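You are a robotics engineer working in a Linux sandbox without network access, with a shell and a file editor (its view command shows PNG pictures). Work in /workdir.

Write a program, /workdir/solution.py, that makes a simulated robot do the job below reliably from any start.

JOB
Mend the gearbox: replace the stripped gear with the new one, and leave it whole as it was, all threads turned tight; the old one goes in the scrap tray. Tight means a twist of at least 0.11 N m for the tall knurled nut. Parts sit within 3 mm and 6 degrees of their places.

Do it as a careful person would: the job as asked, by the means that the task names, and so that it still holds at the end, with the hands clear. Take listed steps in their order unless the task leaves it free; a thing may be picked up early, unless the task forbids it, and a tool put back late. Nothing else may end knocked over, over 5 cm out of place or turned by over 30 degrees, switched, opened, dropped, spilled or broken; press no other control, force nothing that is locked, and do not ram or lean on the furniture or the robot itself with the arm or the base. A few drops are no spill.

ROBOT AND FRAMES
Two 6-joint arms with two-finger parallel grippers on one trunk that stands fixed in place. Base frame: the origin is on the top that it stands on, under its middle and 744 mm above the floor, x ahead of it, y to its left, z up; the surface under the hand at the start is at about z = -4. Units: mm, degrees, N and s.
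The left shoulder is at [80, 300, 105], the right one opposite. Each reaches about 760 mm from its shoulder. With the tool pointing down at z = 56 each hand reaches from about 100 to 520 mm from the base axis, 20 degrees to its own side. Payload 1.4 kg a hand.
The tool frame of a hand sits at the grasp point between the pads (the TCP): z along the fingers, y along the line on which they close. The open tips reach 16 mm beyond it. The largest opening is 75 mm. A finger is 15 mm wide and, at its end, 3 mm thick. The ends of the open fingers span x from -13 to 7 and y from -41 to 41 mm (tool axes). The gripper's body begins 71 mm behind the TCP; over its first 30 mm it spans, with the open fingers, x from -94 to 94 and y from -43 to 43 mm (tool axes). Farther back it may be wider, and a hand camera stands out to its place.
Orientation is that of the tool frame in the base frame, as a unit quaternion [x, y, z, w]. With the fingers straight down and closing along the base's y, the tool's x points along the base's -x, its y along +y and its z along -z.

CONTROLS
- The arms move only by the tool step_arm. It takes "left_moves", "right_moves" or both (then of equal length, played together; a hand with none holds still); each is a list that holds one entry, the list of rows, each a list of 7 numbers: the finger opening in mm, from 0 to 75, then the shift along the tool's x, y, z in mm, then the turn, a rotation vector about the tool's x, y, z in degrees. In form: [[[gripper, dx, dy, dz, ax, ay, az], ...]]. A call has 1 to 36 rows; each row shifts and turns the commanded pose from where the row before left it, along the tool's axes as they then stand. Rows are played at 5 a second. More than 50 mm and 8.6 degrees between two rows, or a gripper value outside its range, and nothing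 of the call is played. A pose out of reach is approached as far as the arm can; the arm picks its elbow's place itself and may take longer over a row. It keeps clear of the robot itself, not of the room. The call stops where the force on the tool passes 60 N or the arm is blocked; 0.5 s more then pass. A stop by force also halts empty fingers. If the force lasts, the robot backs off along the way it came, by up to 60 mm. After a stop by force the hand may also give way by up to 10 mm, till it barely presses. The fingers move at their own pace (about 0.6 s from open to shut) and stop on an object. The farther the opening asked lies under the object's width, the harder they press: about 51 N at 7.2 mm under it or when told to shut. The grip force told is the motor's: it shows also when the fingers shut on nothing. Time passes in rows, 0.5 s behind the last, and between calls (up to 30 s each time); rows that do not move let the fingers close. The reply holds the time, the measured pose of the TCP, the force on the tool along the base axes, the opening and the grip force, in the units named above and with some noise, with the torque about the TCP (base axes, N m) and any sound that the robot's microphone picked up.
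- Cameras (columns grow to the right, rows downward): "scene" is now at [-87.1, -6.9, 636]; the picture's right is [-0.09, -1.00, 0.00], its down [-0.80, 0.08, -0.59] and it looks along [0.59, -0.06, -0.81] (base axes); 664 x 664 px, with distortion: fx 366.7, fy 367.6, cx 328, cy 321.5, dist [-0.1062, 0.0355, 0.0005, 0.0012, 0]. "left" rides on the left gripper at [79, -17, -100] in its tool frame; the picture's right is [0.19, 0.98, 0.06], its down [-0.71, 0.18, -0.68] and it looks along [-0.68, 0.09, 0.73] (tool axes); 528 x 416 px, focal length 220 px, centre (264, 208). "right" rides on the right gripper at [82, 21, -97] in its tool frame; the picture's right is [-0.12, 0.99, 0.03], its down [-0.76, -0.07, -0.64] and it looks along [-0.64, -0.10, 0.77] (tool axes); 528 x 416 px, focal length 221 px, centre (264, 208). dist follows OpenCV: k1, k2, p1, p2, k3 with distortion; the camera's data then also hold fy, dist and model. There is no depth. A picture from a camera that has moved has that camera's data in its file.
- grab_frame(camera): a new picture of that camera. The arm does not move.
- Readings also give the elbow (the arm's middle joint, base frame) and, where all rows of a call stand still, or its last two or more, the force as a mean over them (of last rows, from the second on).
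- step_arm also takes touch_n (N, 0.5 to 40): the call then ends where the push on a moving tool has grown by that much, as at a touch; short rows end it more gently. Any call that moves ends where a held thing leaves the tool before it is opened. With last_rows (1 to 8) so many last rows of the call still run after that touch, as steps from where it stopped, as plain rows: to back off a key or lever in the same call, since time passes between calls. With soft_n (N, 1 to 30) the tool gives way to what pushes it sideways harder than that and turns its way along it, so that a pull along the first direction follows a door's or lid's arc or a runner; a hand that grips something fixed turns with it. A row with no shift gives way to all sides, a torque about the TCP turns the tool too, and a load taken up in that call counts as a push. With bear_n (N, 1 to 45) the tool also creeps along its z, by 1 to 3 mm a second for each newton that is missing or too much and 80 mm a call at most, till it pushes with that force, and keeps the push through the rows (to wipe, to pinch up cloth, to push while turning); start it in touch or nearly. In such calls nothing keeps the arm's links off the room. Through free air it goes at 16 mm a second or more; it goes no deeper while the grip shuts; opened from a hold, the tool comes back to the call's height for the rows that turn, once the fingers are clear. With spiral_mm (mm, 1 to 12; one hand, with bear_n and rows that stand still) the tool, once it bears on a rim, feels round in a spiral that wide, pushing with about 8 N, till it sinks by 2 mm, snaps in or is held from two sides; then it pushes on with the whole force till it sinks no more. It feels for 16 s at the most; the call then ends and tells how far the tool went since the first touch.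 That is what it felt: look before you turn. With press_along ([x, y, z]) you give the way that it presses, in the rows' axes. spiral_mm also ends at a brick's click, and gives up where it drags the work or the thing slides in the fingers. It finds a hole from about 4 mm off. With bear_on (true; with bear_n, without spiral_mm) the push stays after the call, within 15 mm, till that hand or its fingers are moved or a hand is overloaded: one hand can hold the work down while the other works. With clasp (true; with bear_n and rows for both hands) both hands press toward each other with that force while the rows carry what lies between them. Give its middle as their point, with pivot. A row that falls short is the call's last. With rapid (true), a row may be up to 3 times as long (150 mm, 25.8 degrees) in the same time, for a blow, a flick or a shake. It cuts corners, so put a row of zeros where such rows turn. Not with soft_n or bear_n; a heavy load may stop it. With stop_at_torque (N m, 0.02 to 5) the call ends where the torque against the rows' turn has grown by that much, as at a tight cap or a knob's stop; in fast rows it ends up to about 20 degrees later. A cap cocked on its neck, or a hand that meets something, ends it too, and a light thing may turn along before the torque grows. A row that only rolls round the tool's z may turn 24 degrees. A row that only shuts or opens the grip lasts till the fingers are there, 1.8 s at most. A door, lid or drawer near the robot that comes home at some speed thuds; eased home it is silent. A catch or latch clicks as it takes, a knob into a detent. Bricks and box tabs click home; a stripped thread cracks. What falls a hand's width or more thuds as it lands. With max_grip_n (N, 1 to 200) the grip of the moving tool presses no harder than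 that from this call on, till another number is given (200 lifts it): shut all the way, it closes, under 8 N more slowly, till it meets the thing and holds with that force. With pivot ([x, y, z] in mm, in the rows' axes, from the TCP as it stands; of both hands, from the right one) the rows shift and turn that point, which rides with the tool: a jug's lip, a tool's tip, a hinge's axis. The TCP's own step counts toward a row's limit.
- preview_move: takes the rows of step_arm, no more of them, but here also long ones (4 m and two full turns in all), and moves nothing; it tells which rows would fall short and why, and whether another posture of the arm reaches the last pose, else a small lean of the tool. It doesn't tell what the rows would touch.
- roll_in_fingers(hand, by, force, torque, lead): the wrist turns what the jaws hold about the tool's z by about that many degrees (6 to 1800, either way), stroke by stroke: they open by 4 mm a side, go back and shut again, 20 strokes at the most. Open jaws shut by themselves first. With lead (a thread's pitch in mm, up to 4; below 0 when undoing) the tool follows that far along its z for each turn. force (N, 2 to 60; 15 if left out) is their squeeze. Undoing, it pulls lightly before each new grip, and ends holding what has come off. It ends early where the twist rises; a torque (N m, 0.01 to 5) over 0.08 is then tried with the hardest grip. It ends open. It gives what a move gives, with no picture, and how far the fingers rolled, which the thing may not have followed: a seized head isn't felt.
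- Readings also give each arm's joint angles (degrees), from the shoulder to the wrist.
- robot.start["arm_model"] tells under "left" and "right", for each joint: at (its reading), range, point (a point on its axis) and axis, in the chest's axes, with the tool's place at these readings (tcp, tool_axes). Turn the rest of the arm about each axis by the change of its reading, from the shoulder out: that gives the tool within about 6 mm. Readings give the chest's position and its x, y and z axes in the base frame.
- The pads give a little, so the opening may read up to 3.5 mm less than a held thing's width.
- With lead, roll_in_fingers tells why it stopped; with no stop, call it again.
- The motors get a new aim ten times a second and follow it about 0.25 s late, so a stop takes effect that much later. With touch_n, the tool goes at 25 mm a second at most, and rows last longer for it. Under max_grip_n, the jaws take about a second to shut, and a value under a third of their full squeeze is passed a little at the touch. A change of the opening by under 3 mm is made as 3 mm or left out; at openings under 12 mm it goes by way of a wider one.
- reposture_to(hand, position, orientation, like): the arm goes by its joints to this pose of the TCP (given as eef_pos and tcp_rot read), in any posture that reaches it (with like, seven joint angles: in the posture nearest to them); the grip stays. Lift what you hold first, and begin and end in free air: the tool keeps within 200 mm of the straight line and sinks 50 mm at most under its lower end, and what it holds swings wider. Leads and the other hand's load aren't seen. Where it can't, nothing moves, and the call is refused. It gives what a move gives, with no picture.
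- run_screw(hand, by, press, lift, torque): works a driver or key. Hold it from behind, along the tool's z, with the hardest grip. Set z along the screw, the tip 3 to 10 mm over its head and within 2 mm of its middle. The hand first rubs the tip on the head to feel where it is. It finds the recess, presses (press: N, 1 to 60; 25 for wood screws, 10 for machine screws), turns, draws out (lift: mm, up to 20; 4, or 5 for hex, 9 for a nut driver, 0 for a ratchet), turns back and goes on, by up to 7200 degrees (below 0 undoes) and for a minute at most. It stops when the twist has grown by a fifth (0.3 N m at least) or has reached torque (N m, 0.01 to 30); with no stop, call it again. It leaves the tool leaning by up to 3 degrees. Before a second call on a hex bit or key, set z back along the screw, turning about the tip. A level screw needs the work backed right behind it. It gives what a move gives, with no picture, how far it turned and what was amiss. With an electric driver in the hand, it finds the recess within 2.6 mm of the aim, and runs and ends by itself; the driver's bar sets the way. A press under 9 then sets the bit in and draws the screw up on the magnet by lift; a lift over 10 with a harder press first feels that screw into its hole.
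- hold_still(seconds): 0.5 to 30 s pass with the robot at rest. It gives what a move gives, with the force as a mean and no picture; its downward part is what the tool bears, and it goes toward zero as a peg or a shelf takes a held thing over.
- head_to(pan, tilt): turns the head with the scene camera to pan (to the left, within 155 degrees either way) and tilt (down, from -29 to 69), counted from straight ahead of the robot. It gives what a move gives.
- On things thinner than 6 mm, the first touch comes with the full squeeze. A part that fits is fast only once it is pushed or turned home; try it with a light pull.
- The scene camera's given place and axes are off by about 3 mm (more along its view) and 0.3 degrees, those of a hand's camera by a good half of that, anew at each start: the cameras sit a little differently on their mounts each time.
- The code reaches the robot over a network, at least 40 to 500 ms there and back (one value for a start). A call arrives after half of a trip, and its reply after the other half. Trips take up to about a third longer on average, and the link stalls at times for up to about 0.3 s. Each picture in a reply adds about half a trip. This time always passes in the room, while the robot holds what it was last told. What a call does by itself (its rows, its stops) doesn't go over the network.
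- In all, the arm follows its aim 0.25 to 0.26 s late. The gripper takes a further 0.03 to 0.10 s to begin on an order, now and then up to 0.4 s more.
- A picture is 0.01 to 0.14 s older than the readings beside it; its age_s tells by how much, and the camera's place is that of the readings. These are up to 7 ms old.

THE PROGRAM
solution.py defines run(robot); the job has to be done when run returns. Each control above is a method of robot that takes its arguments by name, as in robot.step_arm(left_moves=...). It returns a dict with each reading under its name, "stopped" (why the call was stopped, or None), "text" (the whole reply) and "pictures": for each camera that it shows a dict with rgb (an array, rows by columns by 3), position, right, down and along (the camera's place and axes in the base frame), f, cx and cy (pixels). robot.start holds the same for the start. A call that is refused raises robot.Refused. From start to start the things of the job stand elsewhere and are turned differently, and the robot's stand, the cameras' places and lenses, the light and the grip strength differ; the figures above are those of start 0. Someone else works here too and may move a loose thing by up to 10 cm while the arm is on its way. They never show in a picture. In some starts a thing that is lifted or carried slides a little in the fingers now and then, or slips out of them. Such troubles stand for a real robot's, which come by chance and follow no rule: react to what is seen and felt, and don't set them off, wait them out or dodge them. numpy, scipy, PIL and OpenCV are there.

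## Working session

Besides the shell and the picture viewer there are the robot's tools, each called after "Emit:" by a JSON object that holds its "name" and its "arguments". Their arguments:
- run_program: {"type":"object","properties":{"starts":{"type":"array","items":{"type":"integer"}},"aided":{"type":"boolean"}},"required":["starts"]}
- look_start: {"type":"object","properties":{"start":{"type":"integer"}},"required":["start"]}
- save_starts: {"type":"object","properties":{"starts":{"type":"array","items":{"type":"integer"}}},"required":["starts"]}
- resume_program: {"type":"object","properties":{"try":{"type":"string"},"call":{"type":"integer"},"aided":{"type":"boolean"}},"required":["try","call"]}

Start 0 reads:
clock: 0.0
left_eef_pos: [395.8, 296.7, 108.5]
left_tcp_rot: [-0.001, 1.0, -0.001, -0.015]
left_ft_force: [0.4, 0.0, 1.1]
left_wrist_torque: [-0.01, 0.0, 0.01]
left_width: 75.0
left_finger_force: 0.1
left_joint angles: [0.4, 25.7, 0.0, 77.0, 78.9, 89.9, 0.5]
left_elbow: [193.9, 298.8, 343.1]
right_eef_pos: [398.5, -296.7, 115.6]
right_tcp_rot: [-0.002, 1.0, 0.002, -0.017]
right_ft_force: [0.1, 0.4, 0.2]
right_wrist_torque: [-0.01, -0.02, -0.02]
right_width: 75.0
right_finger_force: 0.0
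right_joint angles: [0.4, 26.8, 0.0, 73.9, 81.3, 89.7, 0.2]
right_elbow: [199.1, -299.1, 341.0]
chest position: [-0.1, 0.0, 104.9]
chest axes: [[1.0, 0.0, 0.0], [0.0, 1.0, 0.0], [0.0, 0.0, 1.0]]
head pan, tilt: [-5.4, 53.9]
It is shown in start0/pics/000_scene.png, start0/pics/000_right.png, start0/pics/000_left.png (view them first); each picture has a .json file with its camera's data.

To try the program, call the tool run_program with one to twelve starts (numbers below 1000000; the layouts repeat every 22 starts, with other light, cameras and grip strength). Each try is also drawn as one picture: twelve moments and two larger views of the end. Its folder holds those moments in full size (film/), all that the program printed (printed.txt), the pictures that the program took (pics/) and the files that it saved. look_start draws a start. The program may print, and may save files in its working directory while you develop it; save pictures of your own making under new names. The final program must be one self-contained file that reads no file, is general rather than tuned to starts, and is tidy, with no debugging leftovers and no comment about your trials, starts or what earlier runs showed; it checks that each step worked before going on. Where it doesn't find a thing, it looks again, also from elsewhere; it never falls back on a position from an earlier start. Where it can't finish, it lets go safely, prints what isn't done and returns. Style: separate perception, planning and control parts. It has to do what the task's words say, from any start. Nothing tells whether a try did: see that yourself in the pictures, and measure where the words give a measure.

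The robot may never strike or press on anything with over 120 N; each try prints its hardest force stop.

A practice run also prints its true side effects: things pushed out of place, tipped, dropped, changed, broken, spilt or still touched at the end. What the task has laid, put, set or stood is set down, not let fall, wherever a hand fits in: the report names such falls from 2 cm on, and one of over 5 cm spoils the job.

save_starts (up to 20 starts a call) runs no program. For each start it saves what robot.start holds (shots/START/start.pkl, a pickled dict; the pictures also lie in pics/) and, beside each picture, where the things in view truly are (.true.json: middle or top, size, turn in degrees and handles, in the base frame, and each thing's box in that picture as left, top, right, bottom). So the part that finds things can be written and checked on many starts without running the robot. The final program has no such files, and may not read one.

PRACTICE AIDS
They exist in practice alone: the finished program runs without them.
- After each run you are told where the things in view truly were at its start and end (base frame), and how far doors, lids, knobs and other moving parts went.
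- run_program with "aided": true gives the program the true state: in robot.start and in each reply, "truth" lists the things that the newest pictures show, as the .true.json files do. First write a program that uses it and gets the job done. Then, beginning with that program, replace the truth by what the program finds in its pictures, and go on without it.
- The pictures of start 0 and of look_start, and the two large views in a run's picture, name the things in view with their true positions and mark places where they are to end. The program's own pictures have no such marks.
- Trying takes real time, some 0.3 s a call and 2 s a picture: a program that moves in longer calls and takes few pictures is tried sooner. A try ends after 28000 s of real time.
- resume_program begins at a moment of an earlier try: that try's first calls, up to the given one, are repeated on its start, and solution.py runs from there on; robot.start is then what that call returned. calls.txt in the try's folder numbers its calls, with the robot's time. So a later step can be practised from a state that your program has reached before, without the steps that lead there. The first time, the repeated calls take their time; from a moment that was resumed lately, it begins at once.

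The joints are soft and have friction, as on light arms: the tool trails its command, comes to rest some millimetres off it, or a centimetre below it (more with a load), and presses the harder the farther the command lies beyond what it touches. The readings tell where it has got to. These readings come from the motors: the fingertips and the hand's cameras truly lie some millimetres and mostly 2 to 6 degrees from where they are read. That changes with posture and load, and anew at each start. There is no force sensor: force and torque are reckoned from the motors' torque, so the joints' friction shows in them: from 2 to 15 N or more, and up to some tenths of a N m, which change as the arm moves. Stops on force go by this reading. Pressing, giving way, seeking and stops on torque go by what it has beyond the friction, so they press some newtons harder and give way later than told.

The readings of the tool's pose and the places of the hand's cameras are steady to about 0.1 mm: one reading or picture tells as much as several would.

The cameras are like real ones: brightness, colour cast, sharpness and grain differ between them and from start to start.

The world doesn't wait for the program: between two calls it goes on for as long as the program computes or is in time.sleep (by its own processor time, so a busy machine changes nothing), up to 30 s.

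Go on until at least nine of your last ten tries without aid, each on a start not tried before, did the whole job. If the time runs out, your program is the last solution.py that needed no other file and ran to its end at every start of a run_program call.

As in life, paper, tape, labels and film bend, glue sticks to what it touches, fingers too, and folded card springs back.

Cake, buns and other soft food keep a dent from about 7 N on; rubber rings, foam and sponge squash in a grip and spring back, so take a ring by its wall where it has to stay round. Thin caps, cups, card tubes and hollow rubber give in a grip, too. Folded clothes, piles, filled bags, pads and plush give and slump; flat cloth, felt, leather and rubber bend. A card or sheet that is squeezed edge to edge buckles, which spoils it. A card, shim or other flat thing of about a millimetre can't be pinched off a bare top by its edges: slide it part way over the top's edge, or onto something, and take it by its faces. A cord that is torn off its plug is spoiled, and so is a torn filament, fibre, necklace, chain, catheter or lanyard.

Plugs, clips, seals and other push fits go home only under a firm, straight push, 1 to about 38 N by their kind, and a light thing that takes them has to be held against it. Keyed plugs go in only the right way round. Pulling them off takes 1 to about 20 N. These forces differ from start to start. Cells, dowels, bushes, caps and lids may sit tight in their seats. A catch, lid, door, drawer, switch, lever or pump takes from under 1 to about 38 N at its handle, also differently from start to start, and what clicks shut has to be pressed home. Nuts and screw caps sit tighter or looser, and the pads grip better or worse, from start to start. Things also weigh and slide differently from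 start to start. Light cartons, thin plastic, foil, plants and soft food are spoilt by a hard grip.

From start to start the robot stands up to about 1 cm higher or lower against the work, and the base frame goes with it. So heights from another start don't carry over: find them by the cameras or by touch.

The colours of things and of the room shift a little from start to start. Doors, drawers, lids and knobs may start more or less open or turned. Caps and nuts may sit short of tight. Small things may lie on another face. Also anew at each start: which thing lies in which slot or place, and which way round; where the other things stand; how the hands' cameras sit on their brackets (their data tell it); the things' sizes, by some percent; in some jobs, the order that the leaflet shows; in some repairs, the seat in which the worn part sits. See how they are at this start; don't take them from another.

```bash
cd /workdir; ls -laR . | head -50; cat start0/pics/*.json; nproc; free -g; python3 -V
```

```text
.:
total 16
drwxr-xr-x  4 agent agent 4096 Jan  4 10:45 .
drwxr-xr-x 22 root  root  4096 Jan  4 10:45 ..
drwxr-xr-x  2 agent agent 4096 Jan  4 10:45 pics
drwxr-xr-x  3 agent agent 4096 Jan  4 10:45 start0

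./pics:
total 8
drwxr-xr-x 2 agent agent 4096 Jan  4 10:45 .
drwxr-xr-x 4 agent agent 4096 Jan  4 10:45 ..

./start0:
total 12
drwxr-xr-x 3 agent agent 4096 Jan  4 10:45 .
drwxr-xr-x 4 agent agent 4096 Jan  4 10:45 ..
drwxr-xr-x 2 agent agent 4096 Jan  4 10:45 pics

./start0/pics:
total 1028
drwxr-xr-x 2 agent agent   4096 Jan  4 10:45 .
drwxr-xr-x 3 agent agent   4096 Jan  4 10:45 ..
-rw-r--r-- 1 agent agent    194 Jan  1  1970 000_left.json
-rw-r--r-- 1 agent agent 259392 Jan  1  1970 000_left.png
-rw-r--r-- 1 agent agent    198 Jan  1  1970 000_right.json
-rw-r--r-- 1 agent agent 264024 Jan  1  1970 000_right.png
-rw-r--r-- 1 agent agent    273 Jan  1  1970 000_scene.json
-rw-r--r-- 1 agent agent 501359 Jan  1  1970 000_scene.png
{"position": [319.8, 279.1, 211.0], "right": [-0.1956, 0.9791, -0.0564], "down": [0.7293, 0.1836, 0.6591], "along": [0.6557, 0.0878, -0.75], "f": 219.5, "cx": 264.0, "cy": 208.0, "age_s": 0.092}{"position": [320.3, -277.3, 215.9], "right": [0.1128, 0.9931, -0.0333], "down": [0.7859, -0.0686, 0.6145], "along": [0.6079, -0.0955, -0.7882], "f": 221.1, "cx": 264.0, "cy": 208.0, "age_s": 0.078}{"position": [-87.1, -6.9, 636.0], "right": [-0.0937, -0.9956, 0.0], "down": [-0.8042, 0.0757, -0.5895], "along": [0.5869, -0.0553, -0.8078], "f": 366.7, "cx": 328.0, "cy": 321.5, "fy": 367.6, "dist": [-0.1062, 0.0355, 0.0005, 0.0012, 0], "model": "radial", "age_s": 0.079}2
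               total        used        free      shared  buff/cache   available
Mem:               3           0           3           0           0           3
Swap:              0           0           0
Python 3.13.15
```

View /workdir/start0/pics/000_scene.png

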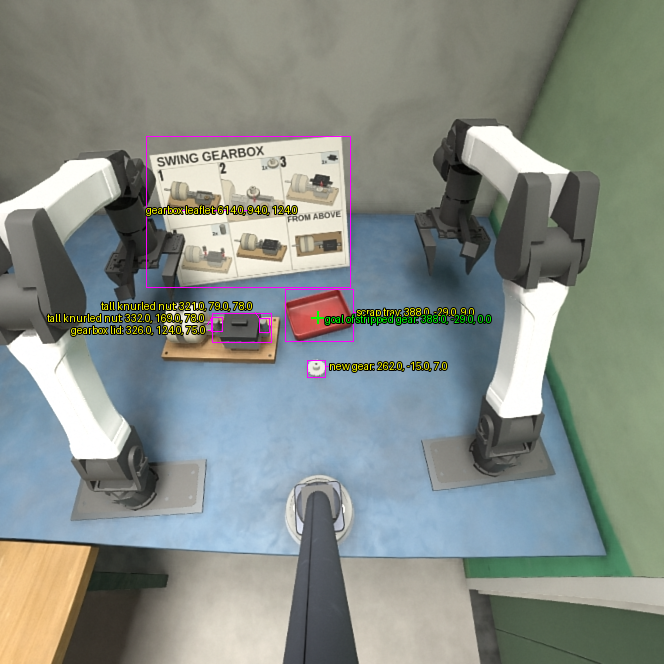

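View /workdir/start0/pics/000_right.png

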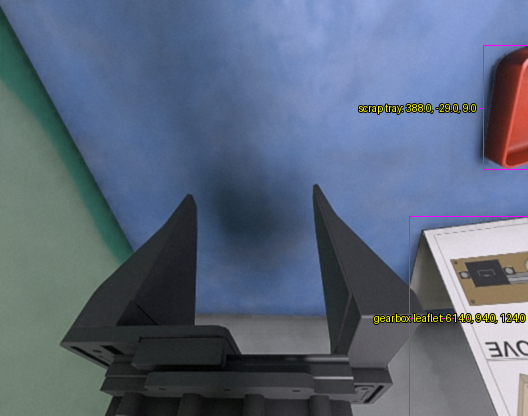

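View /workdir/start0/pics/000_left.png

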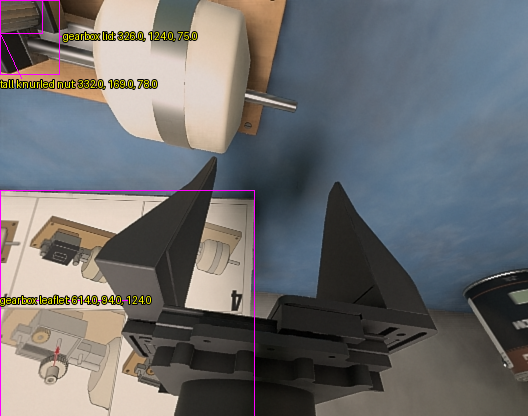

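Emit:
{"name": "save_starts", "arguments": {"starts": [0,1,2,3,4,5,6,7,8,9,10,11,12,13,14,15,16,17,18,19]}}

```text
shots/0: start.pkl, pics/000_scene.true.json, pics/000_right.true.json, pics/000_left.true.json
shots/1: start.pkl, pics/000_scene.true.json, pics/000_right.true.json, pics/000_left.true.json
shots/2: start.pkl, pics/000_scene.true.json, pics/000_right.true.json, pics/000_left.true.json
shots/3: start.pkl, pics/000_scene.true.json, pics/000_right.true.json, pics/000_left.true.json
shots/4: start.pkl, pics/000_scene.true.json, pics/000_right.true.json, pics/000_left.true.json
shots/5: start.pkl, pics/000_scene.true.json, pics/000_right.true.json, pics/000_left.true.json
shots/6: start.pkl, pics/000_scene.true.json, pics/000_right.true.json, pics/000_left.true.json
shots/7: start.pkl, pics/000_scene.true.json, pics/000_right.true.json, pics/000_left.true.json
shots/8: start.pkl, pics/000_scene.true.json, pics/000_right.true.json, pics/000_left.true.json
shots/9: start.pkl, pics/000_scene.true.json, pics/000_right.true.json, pics/000_left.true.json
shots/10: start.pkl, pics/000_scene.true.json, pics/000_right.true.json, pics/000_left.true.json
shots/11: start.pkl, pics/000_scene.true.json, pics/000_right.true.json, pics/000_left.true.json
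shots/12: start.pkl, pics/000_scene.true.json, pics/000_right.true.json, pics/000_left.true.json
shots/13: start.pkl, pics/000_scene.true.json, pics/000_right.true.json, pics/000_left.true.json
shots/14: start.pkl, pics/000_scene.true.json, pics/000_right.true.json, pics/000_left.true.json
shots/15: start.pkl, pics/000_scene.true.json, pics/000_right.true.json, pics/000_left.true.json
shots/16: start.pkl, pics/000_scene.true.json, pics/000_right.true.json, pics/000_left.true.json
shots/17: start.pkl, pics/000_scene.true.json, pics/000_right.true.json, pics/000_left.true.json
shots/18: start.pkl, pics/000_scene.true.json, pics/000_right.true.json, pics/000_left.true.json
shots/19: start.pkl, pics/000_scene.true.json, pics/000_right.true.json, pics/000_left.true.json
```

Emit:
{"name": "save_starts", "arguments": {"starts": [20,21,22,23,24,25,26,27,28,29,30,31,32,33,34,35,36,37,38,39]}}

```text
shots/20: start.pkl, pics/000_scene.true.json, pics/000_right.true.json, pics/000_left.true.json
shots/21: start.pkl, pics/000_scene.true.json, pics/000_right.true.json, pics/000_left.true.json
shots/22: start.pkl, pics/000_scene.true.json, pics/000_right.true.json, pics/000_left.true.json
shots/23: start.pkl, pics/000_scene.true.json, pics/000_right.true.json, pics/000_left.true.json
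shots/24: start.pkl, pics/000_scene.true.json, pics/000_right.true.json, pics/000_left.true.json
shots/25: start.pkl, pics/000_scene.true.json, pics/000_right.true.json, pics/000_left.true.json
shots/26: start.pkl, pics/000_scene.true.json, pics/000_right.true.json, pics/000_left.true.json
shots/27: start.pkl, pics/000_scene.true.json, pics/000_right.true.json, pics/000_left.true.json
shots/28: start.pkl, pics/000_scene.true.json, pics/000_right.true.json, pics/000_left.true.json
shots/29: start.pkl, pics/000_scene.true.json, pics/000_right.true.json, pics/000_left.true.json
shots/30: start.pkl, pics/000_scene.true.json, pics/000_right.true.json, pics/000_left.true.json
shots/31: start.pkl, pics/000_scene.true.json, pics/000_right.true.json, pics/000_left.true.json
shots/32: start.pkl, pics/000_scene.true.json, pics/000_right.true.json, pics/000_left.true.json
shots/33: start.pkl, pics/000_scene.true.json, pics/000_right.true.json, pics/000_left.true.json
shots/34: start.pkl, pics/000_scene.true.json, pics/000_right.true.json, pics/000_left.true.json
shots/35: start.pkl, pics/000_scene.true.json, pics/000_right.true.json, pics/000_left.true.json
shots/36: start.pkl, pics/000_scene.true.json, pics/000_right.true.json, pics/000_left.true.json
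shots/37: start.pkl, pics/000_scene.true.json, pics/000_right.true.json, pics/000_left.true.json
shots/38: start.pkl, pics/000_scene.true.json, pics/000_right.true.json, pics/000_left.true.json
shots/39: start.pkl, pics/000_scene.true.json, pics/000_right.true.json, pics/000_left.true.json
```

```bash
cd /workdir; ls shots/0 shots/0/pics; for s in 0 1; do cat shots/$s/pics/000_scene.true.json; echo; done; python3 -c "
import pickle
d=pickle.load(open('shots/0/start.pkl','rb'))
for k,v in d.items():
    if k=='pictures':
        for c,p in v.items(): print(c,{a:(b if a!='rgb' else b.shape) for a,b in p.items()})
    else: print(k,v)
"; pip list 2>/dev/null
```

```text
shots/0:
pics
start.pkl

shots/0/pics:
000_left.json
000_left.png
000_left.true.json
000_right.json
000_right.png
000_right.true.json
000_scene.json
000_scene.png
000_scene.true.json
{"time_s": 0.0, "things": [{"name": "new gear", "centre": [262.0, -15.0, 7.0], "size": [34.0, 34.0, 23.0], "yaw": 78.0, "tilt": 0, "foot_top_z": [-4.0, 19.0], "box": [307, 360, 325, 377]}, {"name": "gearbox lid", "centre": [326.0, 124.0, 75.0], "size": [112.0, 57.0, 28.0], "yaw": -96.0, "tilt": 0, "foot_top_z": [61.0, 90.0], "box": [212, 313, 271, 342]}, {"name": "tall knurled nut", "centre": [332.0, 169.0, 78.0], "size": [15.0, 15.0, 26.0], "yaw": -96.0, "tilt": 0, "foot_top_z": [65.0, 91.0], "box": [211, 317, 222, 331]}, {"name": "tall knurled nut", "centre": [321.0, 79.0, 78.0], "size": [15.0, 15.0, 26.0], "yaw": -96.0, "tilt": 0, "foot_top_z": [65.0, 91.0], "box": [259, 318, 269, 332]}, {"name": "scrap", "top": [388.0, -29.0, 0.0], "size": [122.0, 89.0], "yaw": 103.0}, {"name": "scrap tray", "centre": [388.0, -29.0, 9.0], "size": [128.0, 94.0, 26.0], "yaw": 103.0, "tilt": 0, "foot_top_z": [-4.0, 22.0], "box": [285, 289, 353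, 341]}, {"name": "gearbox leaflet", "centre": [614.0, 94.0, 124.0], "size": [407.0, 186.0, 257.0], "yaw": -86.0, "tilt": 0, "foot_top_z": [-4.0, 253.0], "box": [146, 136, 350, 287]}]}
{"time_s": 0.0, "things": [{"name": "new gear", "centre": [214.0, -42.0, 9.0], "size": [36.0, 36.0, 24.0], "yaw": 79.0, "tilt": 0, "foot_top_z": [-3.0, 21.0], "box": [338, 351, 354, 367]}, {"name": "gearbox lid", "centre": [325.0, 55.0, 80.0], "size": [117.0, 59.0, 30.0], "yaw": -91.0, "tilt": 0, "foot_top_z": [65.0, 95.0], "box": [272, 290, 324, 317]}, {"name": "tall knurled nut", "centre": [326.0, 102.0, 84.0], "size": [16.0, 16.0, 28.0], "yaw": 52.0, "tilt": 0, "foot_top_z": [70.0, 98.0], "box": [271, 295, 280, 309]}, {"name": "tall knurled nut", "centre": [324.0, 7.0, 84.0], "size": [16.0, 16.0, 28.0], "yaw": 138.0, "tilt": 0, "foot_top_z": [71.0, 98.0], "box": [315, 293, 323, 306]}, {"name": "scrap", "top": [380.0, -131.0, 1.0], "size": [119.0, 89.0], "yaw": -148.0}, {"name": "scrap tray", "centre": [380.0, -131.0, 10.0], "size": [125.0, 94.0, 27.0], "yaw": -148.0, "tilt": 0, "foot_top_z": [-3.0, 24.0], "box": [345, 270, 404, 323]}, {"name": "gearbox leaflet", "centre": [586.0, 149.0, 123.0], "size": [398.0, 183.0, 252.0], "yaw": -93.0, "tilt": 0, "foot_top_z": [-3.0, 249.0], "box": [166, 153, 337, 276]}]}
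stopped None
text clock: 0.0
left_eef_pos: [395.8, 296.7, 108.5]
left_tcp_rot: [-0.001, 1.0, -0.001, -0.015]
left_ft_force: [0.4, 0.0, 1.1]
left_wrist_torque: [-0.01, 0.0, 0.01]
left_width: 75.0
left_finger_force: 0.1
left_joint angles: [0.4, 25.7, 0.0, 77.0, 78.9, 89.9, 0.5]
left_elbow: [193.9, 298.8, 343.1]
right_eef_pos: [398.5, -296.7, 115.6]
right_tcp_rot: [-0.002, 1.0, 0.002, -0.017]
right_ft_force: [0.1, 0.4, 0.2]
right_wrist_torque: [-0.01, -0.02, -0.02]
right_width: 75.0
right_finger_force: 0.0
right_joint angles: [0.4, 26.8, 0.0, 73.9, 81.3, 89.7, 0.2]
right_elbow: [199.1, -299.1, 341.0]
chest position: [-0.1, 0.0, 104.9]
chest axes: [[1.0, 0.0, 0.0], [0.0, 1.0, 0.0], [0.0, 0.0, 1.0]]
head pan, tilt: [-5.4, 53.9]
clock 0.0
left_eef_pos [395.8, 296.7, 108.5]
left_tcp_rot [-0.001, 1.0, -0.001, -0.015]
left_ft_force [0.4, 0.0, 1.1]
left_wrist_torque [-0.01, 0.0, 0.01]
left_width 75.0
left_finger_force 0.1
left_joint angles [0.4, 25.7, 0.0, 77.0, 78.9, 89.9, 0.5]
left_elbow [193.9, 298.8, 343.1]
right_eef_pos [398.5, -296.7, 115.6]
right_tcp_rot [-0.002, 1.0, 0.002, -0.017]
right_ft_force [0.1, 0.4, 0.2]
right_wrist_torque [-0.01, -0.02, -0.02]
right_width 75.0
right_finger_force 0.0
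right_joint angles [0.4, 26.8, 0.0, 73.9, 81.3, 89.7, 0.2]
right_elbow [199.1, -299.1, 341.0]
chest position [-0.1, 0.0, 104.9]
chest axes [[1.0, 0.0, 0.0], [0.0, 1.0, 0.0], [0.0, 0.0, 1.0]]
head pan, tilt [-5.4, 53.9]
scene {'position': array([-87.1,  -6.9, 636. ]), 'right': array([-0.0937, -0.9956,  0.    ]), 'down': array([-0.8042,  0.0757, -0.5895]), 'along': array([ 0.5869, -0.0553, -0.8078]), 'f': 366.7, 'cx': 328.0, 'cy': 321.5, 'fy': 367.6, 'dist': array([-0.1062,  0.0355,  0.0005,  0.0012,  0.    ]), 'model': 'radial', 'age_s': 0.079, 'rgb': (664, 664, 3)}
right {'position': array([ 320.3, -277.3,  215.9]), 'right': array([ 0.1128,  0.9931, -0.0333]), 'down': array([ 0.7859, -0.0686,  0.6145]), 'along': array([ 0.6079, -0.0955, -0.7882]), 'f': 221.1, 'cx': 264.0, 'cy': 208.0, 'age_s': 0.078, 'rgb': (416, 528, 3)}
left {'position': array([319.8, 279.1, 211. ]), 'right': array([-0.1956,  0.9791, -0.0564]), 'down': array([0.7293, 0.1836, 0.6591]), 'along': array([ 0.6557,  0.0878, -0.75  ]), 'f': 219.5, 'cx': 264.0, 'cy': 208.0, 'age_s': 0.092, 'rgb': (416, 528, 3)}
arm_model {'left': {'at': [0.44, 25.7, 0.01, 77.04, 78.94, 89.9, 0.5], 'range': [[-148.0, 173.0], [-88.0, 118.0], [0.0, 0.0], [2.0, 175.0], [-88.0, 88.0], [2.0, 178.0], [-118.0, 118.0]], 'point': [[60.0, 300.0, -40.9], [80.0, 299.8, 0.0], [80.0, 299.8, 0.0], [194.5, 298.9, 237.9], [446.7, 297.0, 242.4], [484.0, 296.7, 167.3], [443.5, 297.0, 133.2]], 'axis': [[0.0, 0.0, -1.0], [0.0078, 1.0, 0.0], [0.0, 0.0, 0.0], [0.0078, 1.0, 0.0], [0.0078, 1.0, 0.0], [0.9995, -0.0078, -0.0292], [0.0292, 0.0016, 0.9996]], 'slides': [False, False, False, False, False, False, False], 'tcp': [395.7, 296.7, 3.5], 'tool_axes': [[-0.9996, -0.0009, 0.0292], [-0.001, 1.0, -0.0016], [-0.0292, -0.0016, -0.9996]]}, 'right': {'at':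 [0.43, 26.83, 0.0, 73.89, 81.32, 89.75, 0.18], 'range': [[-148.0, 173.0], [-88.0, 118.0], [0.0, 0.0], [2.0, 175.0], [-88.0, 88.0], [2.0, 178.0], [-118.0, 118.0]], 'point': [[60.0, -300.0, -40.9], [80.0, -299.8, 0.0], [80.0, -299.8, 0.0], [199.2, -298.9, 235.6], [451.0, -297.0, 249.0], [487.9, -296.8, 173.6], [447.1, -296.9, 139.8]], 'axis': [[0.0, 0.0, 1.0], [-0.0075, 1.0, 0.0], [0.0, 0.0, 0.0], [-0.0075, 1.0, 0.0], [-0.0075, 1.0, 0.0], [-0.9993, -0.0075, 0.0356], [-0.0357, 0.0041, -0.9994]], 'slides': [False, False, False, False, False, False, False], 'tcp': [398.5, -296.6, 10.4], 'tool_axes': [[-0.9994, -0.0043, 0.0357], [-0.0041, 1.0, 0.0043], [-0.0357, 0.0041, -0.9994]]}}
```

```bash
cd /workdir; mkdir -p dev; cat > dev/mont.py <<'E'
import pickle,cv2,numpy as np,json,sys
ims=[]
for s in range(22):
    d=pickle.load(open(f'shots/{s}/start.pkl','rb'))
    im=d['pictures']['scene']['rgb'][100:500,60:604,::-1].copy()
    cv2.putText(im,str(s),(5,25),0,1,(0,255,255),2)
    ims.append(im)
    t=json.load(open(f'shots/{s}/pics/000_scene.true.json'))
    print(s,d['pictures']['scene']['position'],d['head pan, tilt'])
    for x in t['things']:
        print('    ',x['name'],x.get('centre',x.get('top')),x['size'],x['yaw'],x.get('tilt'),x.get('foot_top_z'))
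while len(ims)%6: ims.append(ims[0]*0)
for k in range(0,24,6):
    cv2.imwrite(f'dev/m{k//6}.png',np.vstack([np.hstack(ims[k+i*3:k+i*3+3]) for i in range(2)]))
E
python3 dev/mont.py; python3 -c "
import cv2,scipy,numpy;print(cv2.__version__,scipy.__version__,numpy.__version__)
import pkgutil;print([m.name for m in pkgutil.iter_modules() if 'site-packages' in str(m.module_finder)])"; which gcc g++ cc
```

```text
0 [-87.1  -6.9 636. ] [-5.4, 53.9]
     new gear [262.0, -15.0, 7.0] [34.0, 34.0, 23.0] 78.0 0 [-4.0, 19.0]
     gearbox lid [326.0, 124.0, 75.0] [112.0, 57.0, 28.0] -96.0 0 [61.0, 90.0]
     tall knurled nut [332.0, 169.0, 78.0] [15.0, 15.0, 26.0] -96.0 0 [65.0, 91.0]
     tall knurled nut [321.0, 79.0, 78.0] [15.0, 15.0, 26.0] -96.0 0 [65.0, 91.0]
     scrap [388.0, -29.0, 0.0] [122.0, 89.0] 103.0 None None
     scrap tray [388.0, -29.0, 9.0] [128.0, 94.0, 26.0] 103.0 0 [-4.0, 22.0]
     gearbox leaflet [614.0, 94.0, 124.0] [407.0, 186.0, 257.0] -86.0 0 [-4.0, 253.0]
1 [-90.4  -6.1 632. ] [-5.0, 57.2]
     new gear [214.0, -42.0, 9.0] [36.0, 36.0, 24.0] 79.0 0 [-3.0, 21.0]
     gearbox lid [325.0, 55.0, 80.0] [117.0, 59.0, 30.0] -91.0 0 [65.0, 95.0]
     tall knurled nut [326.0, 102.0, 84.0] [16.0, 16.0, 28.0] 52.0 0 [70.0, 98.0]
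     tall knurled nut [324.0, 7.0, 84.0] [16.0, 16.0, 28.0] 138.0 0 [71.0, 98.0]
     scrap [380.0, -131.0, 1.0] [119.0, 89.0] -148.0 None None
     scrap tray [380.0, -131.0, 10.0] [125.0, 94.0, 27.0] -148.0 0 [-3.0, 24.0]
     gearbox leaflet [586.0, 149.0, 123.0] [398.0, 183.0, 252.0] -93.0 0 [-3.0, 249.0]
2 [-97.6   3.1 624.6] [2.9, 63.5]
     new gear [136.0, -21.0, 2.0] [35.0, 35.0, 23.0] -174.0 0 [-9.0, 14.0]
     gearbox lid [228.0, 48.0, 72.0] [114.0, 58.0, 29.0] -85.0 0 [57.0, 86.0]
     tall knurled nut [225.0, 94.0, 75.0] [15.0, 15.0, 27.0] -85.0 0 [61.0, 88.0]
     tall knurled nut [232.0, 1.0, 75.0] [15.0, 15.0, 27.0] -85.0 0 [61.0, 88.0]
     scrap [335.0, -157.0, -5.0] [122.0, 93.0] -85.0 None None
     scrap tray [335.0, -157.0, 4.0] [128.0, 99.0, 27.0] -85.0 0 [-9.0, 18.0]
     gearbox leaflet [513.0, 88.0, 130.0] [443.0, 203.0, 280.0] -92.0 0 [-9.0, 270.0]
3 [-97.8  -6.  624.5] [-5.5, 63.6]
     new gear [88.0, -98.0, 4.0] [35.0, 35.0, 23.0] -69.0 0 [-8.0, 16.0]
     gearbox lid [301.0, 47.0, 74.0] [114.0, 58.0, 29.0] -83.0 0 [59.0, 88.0]
     tall knurled nut [295.0, 93.0, 76.0] [15.0, 15.0, 27.0] -83.0 0 [63.0, 90.0]
     tall knurled nut [306.0, 1.0, 76.0] [15.0, 15.0, 27.0] -83.0 0 [63.0, 90.0]
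     scrap [388.0, -82.0, -4.0] [115.0, 89.0] -11.0 None None
     gearbox leaflet [526.0, 232.0, 125.0] [420.0, 193.0, 265.0] -87.0 0 [-8.0, 258.0]
     scrap tray [388.0, -82.0, 6.0] [121.0, 94.0, 26.0] -11.0 0 [-8.0, 19.0]
4 [-98.4  27.6 629.5] [24.2, 59.2]
     new gear [217.0, 112.0, 6.0] [36.0, 36.0, 24.0] 177.0 0 [-6.0, 18.0]
     gearbox lid [289.0, 142.0, 78.0] [117.0, 59.0, 30.0] -87.0 0 [63.0, 92.0]
     tall knurled nut [287.0, 189.0, 82.0] [16.0, 16.0, 28.0] 153.0 0 [68.0, 96.0]
     tall knurled nut [292.0, 94.0, 82.0] [16.0, 16.0, 28.0] 94.0 0 [68.0, 96.0]
     scrap [369.0, 4.0, -2.0] [123.0, 91.0] -163.0 None None
     gearbox leaflet [589.0, 135.0, 125.0] [413.0, 189.0, 261.0] -88.0 0 [-6.0, 255.0]
     scrap tray [369.0, 4.0, 8.0] [129.0, 96.0, 28.0] -163.0 0 [-6.0, 22.0]
5 [-9.560e+01 -2.000e-01  6.262e+02] [-0.2, 62.0]
     new gear [225.0, 32.0, 11.0] [33.0, 33.0, 22.0] 131.0 0 [-1.0, 22.0]
     gearbox lid [274.0, 107.0, 77.0] [110.0, 56.0, 28.0] -91.0 0 [63.0, 91.0]
     tall knurled nut [275.0, 151.0, 81.0] [15.0, 15.0, 26.0] 70.0 0 [68.0, 94.0]
     tall knurled nut [273.0, 62.0, 80.0] [15.0, 15.0, 26.0] -91.0 0 [67.0, 93.0]
     scrap [359.0, -94.0, 3.0] [124.0, 89.0] -88.0 None None
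     gearbox leaflet [567.0, 239.0, 131.0] [417.0, 191.0, 263.0] -95.0 0 [-1.0, 263.0]
     scrap tray [359.0, -94.0, 13.0] [130.0, 95.0, 28.0] -88.0 0 [-1.0, 27.0]
6 [-79.3  -5.7 647.4] [-4.0, 45.5]
     new gear [240.0, -34.0, 8.0] [34.0, 34.0, 23.0] 72.0 0 [-4.0, 19.0]
     gearbox lid [321.0, 46.0, 77.0] [113.0, 57.0, 29.0] -87.0 0 [62.0, 91.0]
     tall knurled nut [319.0, 92.0, 80.0] [15.0, 15.0, 27.0] -87.0 0 [66.0, 93.0]
     tall knurled nut [323.0, 0.0, 80.0] [15.0, 15.0, 27.0] 19.0 0 [67.0, 94.0]
     scrap [427.0, -179.0, 0.0] [120.0, 92.0] -93.0 None None
     scrap tray [427.0, -179.0, 9.0] [126.0, 98.0, 26.0] -93.0 0 [-4.0, 22.0]
     gearbox leaflet [577.0, 192.0, 131.0] [425.0, 195.0, 268.0] -91.0 0 [-4.0, 265.0]
7 [-83.3   7.8 641.4] [5.8, 49.8]
     new gear [367.0, 88.0, 5.0] [36.0, 36.0, 24.0] 80.0 0 [-7.0, 17.0]
     gearbox lid [269.0, 116.0, 76.0] [117.0, 60.0, 30.0] -91.0 0 [61.0, 91.0]
     tall knurled nut [270.0, 163.0, 79.0] [16.0, 16.0, 28.0] -91.0 0 [65.0, 93.0]
     tall knurled nut [267.0, 68.0, 79.0] [16.0, 16.0, 28.0] -91.0 0 [65.0, 93.0]
     scrap [369.0, -94.0, -3.0] [123.0, 88.0] -91.0 None None
     scrap tray [369.0, -94.0, 6.0] [129.0, 94.0, 26.0] -91.0 0 [-7.0, 19.0]
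     gearbox leaflet [557.0, 73.0, 127.0] [425.0, 195.0, 268.0] -98.0 0 [-7.0, 261.0]
8 [-94.8  -6.6 627.5] [-5.8, 60.9]
     new gear [172.0, -117.0, 2.0] [35.0, 35.0, 23.0] -82.0 0 [-10.0, 13.0]
     gearbox lid [255.0, 15.0, 72.0] [115.0, 58.0, 29.0] -94.0 0 [57.0, 86.0]
     tall knurled nut [258.0, 62.0, 75.0] [16.0, 16.0, 27.0] -94.0 0 [61.0, 88.0]
     tall knurled nut [251.0, -31.0, 76.0] [16.0, 16.0, 27.0] -153.0 0 [63.0, 90.0]
     scrap [290.0, -179.0, -6.0] [115.0, 90.0] 18.0 None None
     scrap tray [290.0, -179.0, 4.0] [120.0, 95.0, 27.0] 18.0 0 [-10.0, 17.0]
     gearbox leaflet [522.0, -49.0, 118.0] [406.0, 186.0, 256.0] -103.0 0 [-10.0, 247.0]
9 [-81.8  -2.5 643.1] [-1.8, 48.6]
     new gear [225.0, -4.0, 8.0] [34.0, 34.0, 22.0] 69.0 0 [-4.0, 19.0]
     gearbox lid [310.0, 70.0, 75.0] [111.0, 56.0, 28.0] -96.0 0 [61.0, 89.0]
     tall knurled nut [315.0, 115.0, 78.0] [15.0, 15.0, 26.0] 63.0 0 [65.0, 91.0]
     tall knurled nut [305.0, 25.0, 78.0] [15.0, 15.0, 26.0] -96.0 0 [65.0, 91.0]
     scrap [339.0, -98.0, 0.0] [115.0, 92.0] 87.0 None None
     scrap tray [339.0, -98.0, 10.0] [120.0, 98.0, 26.0] 87.0 0 [-4.0, 23.0]
     gearbox leaflet [567.0, 15.0, 134.0] [436.0, 200.0, 276.0] -92.0 0 [-4.0, 272.0]
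10 [-106.8   17.2  619.1] [17.9, 68.8]
     new gear [17.0, 136.0, 9.0] [33.0, 33.0, 22.0] 69.0 0 [-2.0, 20.0]
     gearbox lid [252.0, 134.0, 76.0] [109.0, 56.0, 28.0] -85.0 0 [62.0, 90.0]
     tall knurled nut [248.0, 178.0, 79.0] [15.0, 15.0, 26.0] -85.0 0 [66.0, 92.0]
     tall knurled nut [255.0, 89.0, 80.0] [15.0, 15.0, 26.0] 108.0 0 [67.0, 93.0]
     scrap [326.0, -26.0, 2.0] [121.0, 92.0] -100.0 None None
     gearbox leaflet [575.0, 90.0, 136.0] [436.0, 200.0, 275.0] -87.0 0 [-2.0, 274.0]
     scrap tray [326.0, -26.0, 12.0] [127.0, 98.0, 28.0] -100.0 0 [-2.0, 26.0]
11 [-83.2  11.9 642.2] [8.8, 49.3]
     new gear [209.0, 88.0, 10.0] [35.0, 35.0, 23.0] 0.0 0 [-2.0, 21.0]
     gearbox lid [332.0, 87.0, 79.0] [115.0, 58.0, 29.0] -94.0 0 [65.0, 94.0]
     tall knurled nut [335.0, 134.0, 82.0] [16.0, 16.0, 27.0] -94.0 0 [69.0, 96.0]
     tall knurled nut [329.0, 41.0, 84.0] [16.0, 16.0, 27.0] 109.0 0 [70.0, 97.0]
     scrap [330.0, -128.0, 2.0] [119.0, 87.0] -133.0 None None
     scrap tray [330.0, -128.0, 12.0] [125.0, 93.0, 27.0] -133.0 0 [-2.0, 25.0]
     gearbox leaflet [604.0, -26.0, 135.0] [433.0, 198.0, 273.0] -88.0 0 [-2.0, 271.0]
12 [-101.6   10.5  621.8] [10.2, 66.1]
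     new gear [155.0, -85.0, 7.0] [34.0, 34.0, 23.0] -167.0 0 [-5.0, 18.0]
     gearbox lid [321.0, 111.0, 75.0] [112.0, 57.0, 28.0] -89.0 0 [61.0, 89.0]
     tall knurled nut [320.0, 157.0, 78.0] [15.0, 15.0, 27.0] -89.0 0 [65.0, 91.0]
     tall knurled nut [321.0, 66.0, 78.0] [15.0, 15.0, 27.0] 13.0 0 [65.0, 91.0]
     scrap [418.0, -108.0, -1.0] [124.0, 92.0] -88.0 None None
     scrap tray [418.0, -108.0, 9.0] [130.0, 98.0, 27.0] -88.0 0 [-5.0, 22.0]
     gearbox leaflet [601.0, 163.0, 122.0] [400.0, 183.0, 253.0] -84.0 0 [-5.0, 248.0]
13 [-94.7 -17.9 629.6] [-15.3, 59.1]
     new gear [134.0, 24.0, 3.0] [36.0, 36.0, 24.0] -22.0 0 [-9.0, 15.0]
     gearbox lid [295.0, 27.0, 75.0] [118.0, 60.0, 30.0] -87.0 0 [60.0, 90.0]
     tall knurled nut [293.0, 74.0, 79.0] [16.0, 16.0, 28.0] 7.0 0 [65.0, 93.0]
     tall knurled nut [298.0, -21.0, 78.0] [16.0, 16.0, 28.0] 174.0 0 [64.0, 92.0]
     scrap [379.0, -154.0, -5.0] [121.0, 93.0] -70.0 None None
     scrap tray [379.0, -154.0, 4.0] [127.0, 99.0, 27.0] -70.0 0 [-9.0, 18.0]
     gearbox leaflet [612.0, -4.0, 122.0] [415.0, 190.0, 262.0] -84.0 0 [-9.0, 254.0]
14 [-9.570e+01 -2.000e-01  6.262e+02] [-0.2, 62.0]
     new gear [103.0, -8.0, 7.0] [35.0, 35.0, 23.0] 141.0 0 [-4.0, 19.0]
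     gearbox lid [212.0, 54.0, 76.0] [114.0, 58.0, 29.0] -96.0 0 [62.0, 91.0]
     tall knurled nut [217.0, 99.0, 80.0] [15.0, 15.0, 27.0] -14.0 0 [67.0, 94.0]
     tall knurled nut [208.0, 8.0, 80.0] [15.0, 15.0, 27.0] 177.0 0 [66.0, 93.0]
     scrap [271.0, -84.0, -1.0] [123.0, 87.0] 92.0 None None
     scrap tray [271.0, -84.0, 9.0] [129.0, 92.0, 26.0] 92.0 0 [-4.0, 22.0]
     gearbox leaflet [458.0, -70.0, 119.0] [390.0, 179.0, 246.0] -98.0 0 [-4.0, 242.0]
15 [-96.    6.6 626.3] [5.9, 62.0]
     new gear [167.0, -6.0, 8.0] [36.0, 36.0, 24.0] -28.0 0 [-4.0, 20.0]
     gearbox lid [232.0, 113.0, 80.0] [117.0, 59.0, 30.0] -85.0 0 [65.0, 94.0]
     tall knurled nut [228.0, 161.0, 82.0] [16.0, 16.0, 28.0] -85.0 0 [69.0, 96.0]
     tall knurled nut [237.0, 66.0, 82.0] [16.0, 16.0, 28.0] -85.0 0 [69.0, 96.0]
     scrap [305.0, -20.0, 0.0] [119.0, 88.0] -82.0 None None
     gearbox leaflet [507.0, 102.0, 125.0] [406.0, 186.0, 257.0] -93.0 0 [-4.0, 253.0]
     scrap tray [305.0, -20.0, 9.0] [125.0, 93.0, 26.0] -82.0 0 [-4.0, 22.0]
16 [-89.2  -7.  633.5] [-5.6, 56.0]
     new gear [180.0, 75.0, 6.0] [36.0, 36.0, 24.0] -126.0 0 [-6.0, 18.0]
     gearbox lid [267.0, 126.0, 78.0] [118.0, 60.0, 30.0] -85.0 0 [63.0, 93.0]
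     tall knurled nut [262.0, 174.0, 81.0] [16.0, 16.0, 28.0] 38.0 0 [67.0, 95.0]
     tall knurled nut [271.0, 79.0, 81.0] [16.0, 16.0, 28.0] -85.0 0 [67.0, 95.0]
     scrap [272.0, -48.0, -2.0] [116.0, 89.0] -98.0 None None
     gearbox leaflet [537.0, 199.0, 118.0] [390.0, 179.0, 246.0] -93.0 0 [-6.0, 241.0]
     scrap tray [272.0, -48.0, 8.0] [122.0, 95.0, 27.0] -98.0 0 [-6.0, 22.0]
17 [-97.7  12.4 623.2] [11.2, 63.4]
     new gear [172.0, -29.0, 4.0] [35.0, 35.0, 23.0] 65.0 0 [-8.0, 15.0]
     gearbox lid [304.0, 128.0, 73.0] [114.0, 58.0, 29.0] -84.0 0 [59.0, 88.0]
     tall knurled nut [299.0, 175.0, 76.0] [15.0, 15.0, 27.0] -84.0 0 [62.0, 90.0]
     tall knurled nut [309.0, 82.0, 76.0] [15.0, 15.0, 27.0] -84.0 0 [62.0, 90.0]
     scrap [387.0, -30.0, -4.0] [124.0, 92.0] 65.0 None None
     gearbox leaflet [602.0, 166.0, 126.0] [425.0, 195.0, 269.0] -91.0 0 [-8.0, 261.0]
     scrap tray [387.0, -30.0, 6.0] [130.0, 98.0, 27.0] 65.0 0 [-8.0, 19.0]
18 [-103.    -5.3  620.1] [-5.4, 67.8]
     new gear [187.0, 34.0, 9.0] [34.0, 34.0, 22.0] -142.0 0 [-2.0, 20.0]
     gearbox lid [300.0, 90.0, 76.0] [110.0, 56.0, 28.0] -93.0 0 [62.0, 90.0]
     tall knurled nut [302.0, 135.0, 81.0] [15.0, 15.0, 26.0] 176.0 0 [67.0, 94.0]
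     tall knurled nut [297.0, 45.0, 81.0] [15.0, 15.0, 26.0] -135.0 0 [68.0, 94.0]
     scrap [286.0, -58.0, 2.0] [121.0, 88.0] -94.0 None None
     scrap tray [286.0, -58.0, 12.0] [126.0, 94.0, 28.0] -94.0 0 [-2.0, 25.0]
     gearbox leaflet [545.0, 36.0, 133.0] [428.0, 196.0, 271.0] -108.0 0 [-2.0, 268.0]
19 [-104.2   -3.7  619.1] [-3.7, 68.8]
     new gear [265.0, 194.0, 4.0] [34.0, 34.0, 23.0] 51.0 0 [-7.0, 16.0]
     gearbox lid [251.0, 45.0, 73.0] [113.0, 57.0, 29.0] -129.0 0 [59.0, 87.0]
     tall knurled nut [280.0, 81.0, 77.0] [15.0, 15.0, 27.0] -40.0 0 [63.0, 90.0]
     tall knurled nut [222.0, 10.0, 77.0] [15.0, 15.0, 27.0] 72.0 0 [64.0, 90.0]
     scrap [108.0, -126.0, -3.0] [120.0, 94.0] 82.0 None None
     scrap tray [108.0, -126.0, 7.0] [126.0, 100.0, 28.0] 82.0 0 [-7.0, 20.0]
     gearbox leaflet [491.0, -81.0, 128.0] [429.0, 197.0, 271.0] -138.0 0 [-7.0, 264.0]
20 [-78.7 -16.6 651. ] [-11.6, 42.9]
     new gear [414.0, 143.0, 7.0] [35.0, 35.0, 24.0] -37.0 0 [-5.0, 19.0]
     gearbox lid [314.0, 29.0, 78.0] [116.0, 59.0, 29.0] -84.0 0 [63.0, 93.0]
     tall knurled nut [309.0, 76.0, 81.0] [16.0, 16.0, 28.0] -84.0 0 [67.0, 95.0]
     tall knurled nut [319.0, -18.0, 81.0] [16.0, 16.0, 28.0] -84.0 0 [67.0, 95.0]
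     scrap [434.0, -152.0, -1.0] [118.0, 94.0] -70.0 None None
     scrap tray [434.0, -152.0, 8.0] [124.0, 100.0, 26.0] -70.0 0 [-5.0, 21.0]
     gearbox leaflet [619.0, 103.0, 127.0] [417.0, 191.0, 263.0] -79.0 0 [-5.0, 259.0]
21 [-101.5   16.5  623.1] [15.8, 64.9]
     new gear [230.0, -135.0, 2.0] [34.0, 34.0, 22.0] -112.0 0 [-9.0, 13.0]
     gearbox lid [280.0, 121.0, 69.0] [110.0, 56.0, 28.0] -91.0 0 [55.0, 83.0]
     tall knurled nut [281.0, 166.0, 73.0] [15.0, 15.0, 26.0] 14.0 0 [60.0, 86.0]
     tall knurled nut [280.0, 76.0, 73.0] [15.0, 15.0, 26.0] 127.0 0 [60.0, 86.0]
     scrap [318.0, -15.0, -6.0] [118.0, 93.0] 102.0 None None
     gearbox leaflet [518.0, 52.0, 117.0] [401.0, 184.0, 253.0] -82.0 0 [-9.0, 244.0]
     scrap tray [318.0, -15.0, 4.0] [123.0, 98.0, 26.0] 102.0 0 [-9.0, 17.0]
4.12.0 1.16.1 2.3.5
['OpenGL', 'PIL', 'absl', 'etils', 'fsspec', 'glfw', 'importlib_resources', 'mujoco', 'numpy', 'scipy', 'typing_extensions', 'zipp']which: no gcc in (/usr/local/sbin:/usr/local/bin:/usr/sbin:/usr/bin:/sbin:/bin)
which: no g++ in (/usr/local/sbin:/usr/local/bin:/usr/sbin:/usr/bin:/sbin:/bin)
which: no cc in (/usr/local/sbin:/usr/local/bin:/usr/sbin:/usr/bin:/sbin:/bin)
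```

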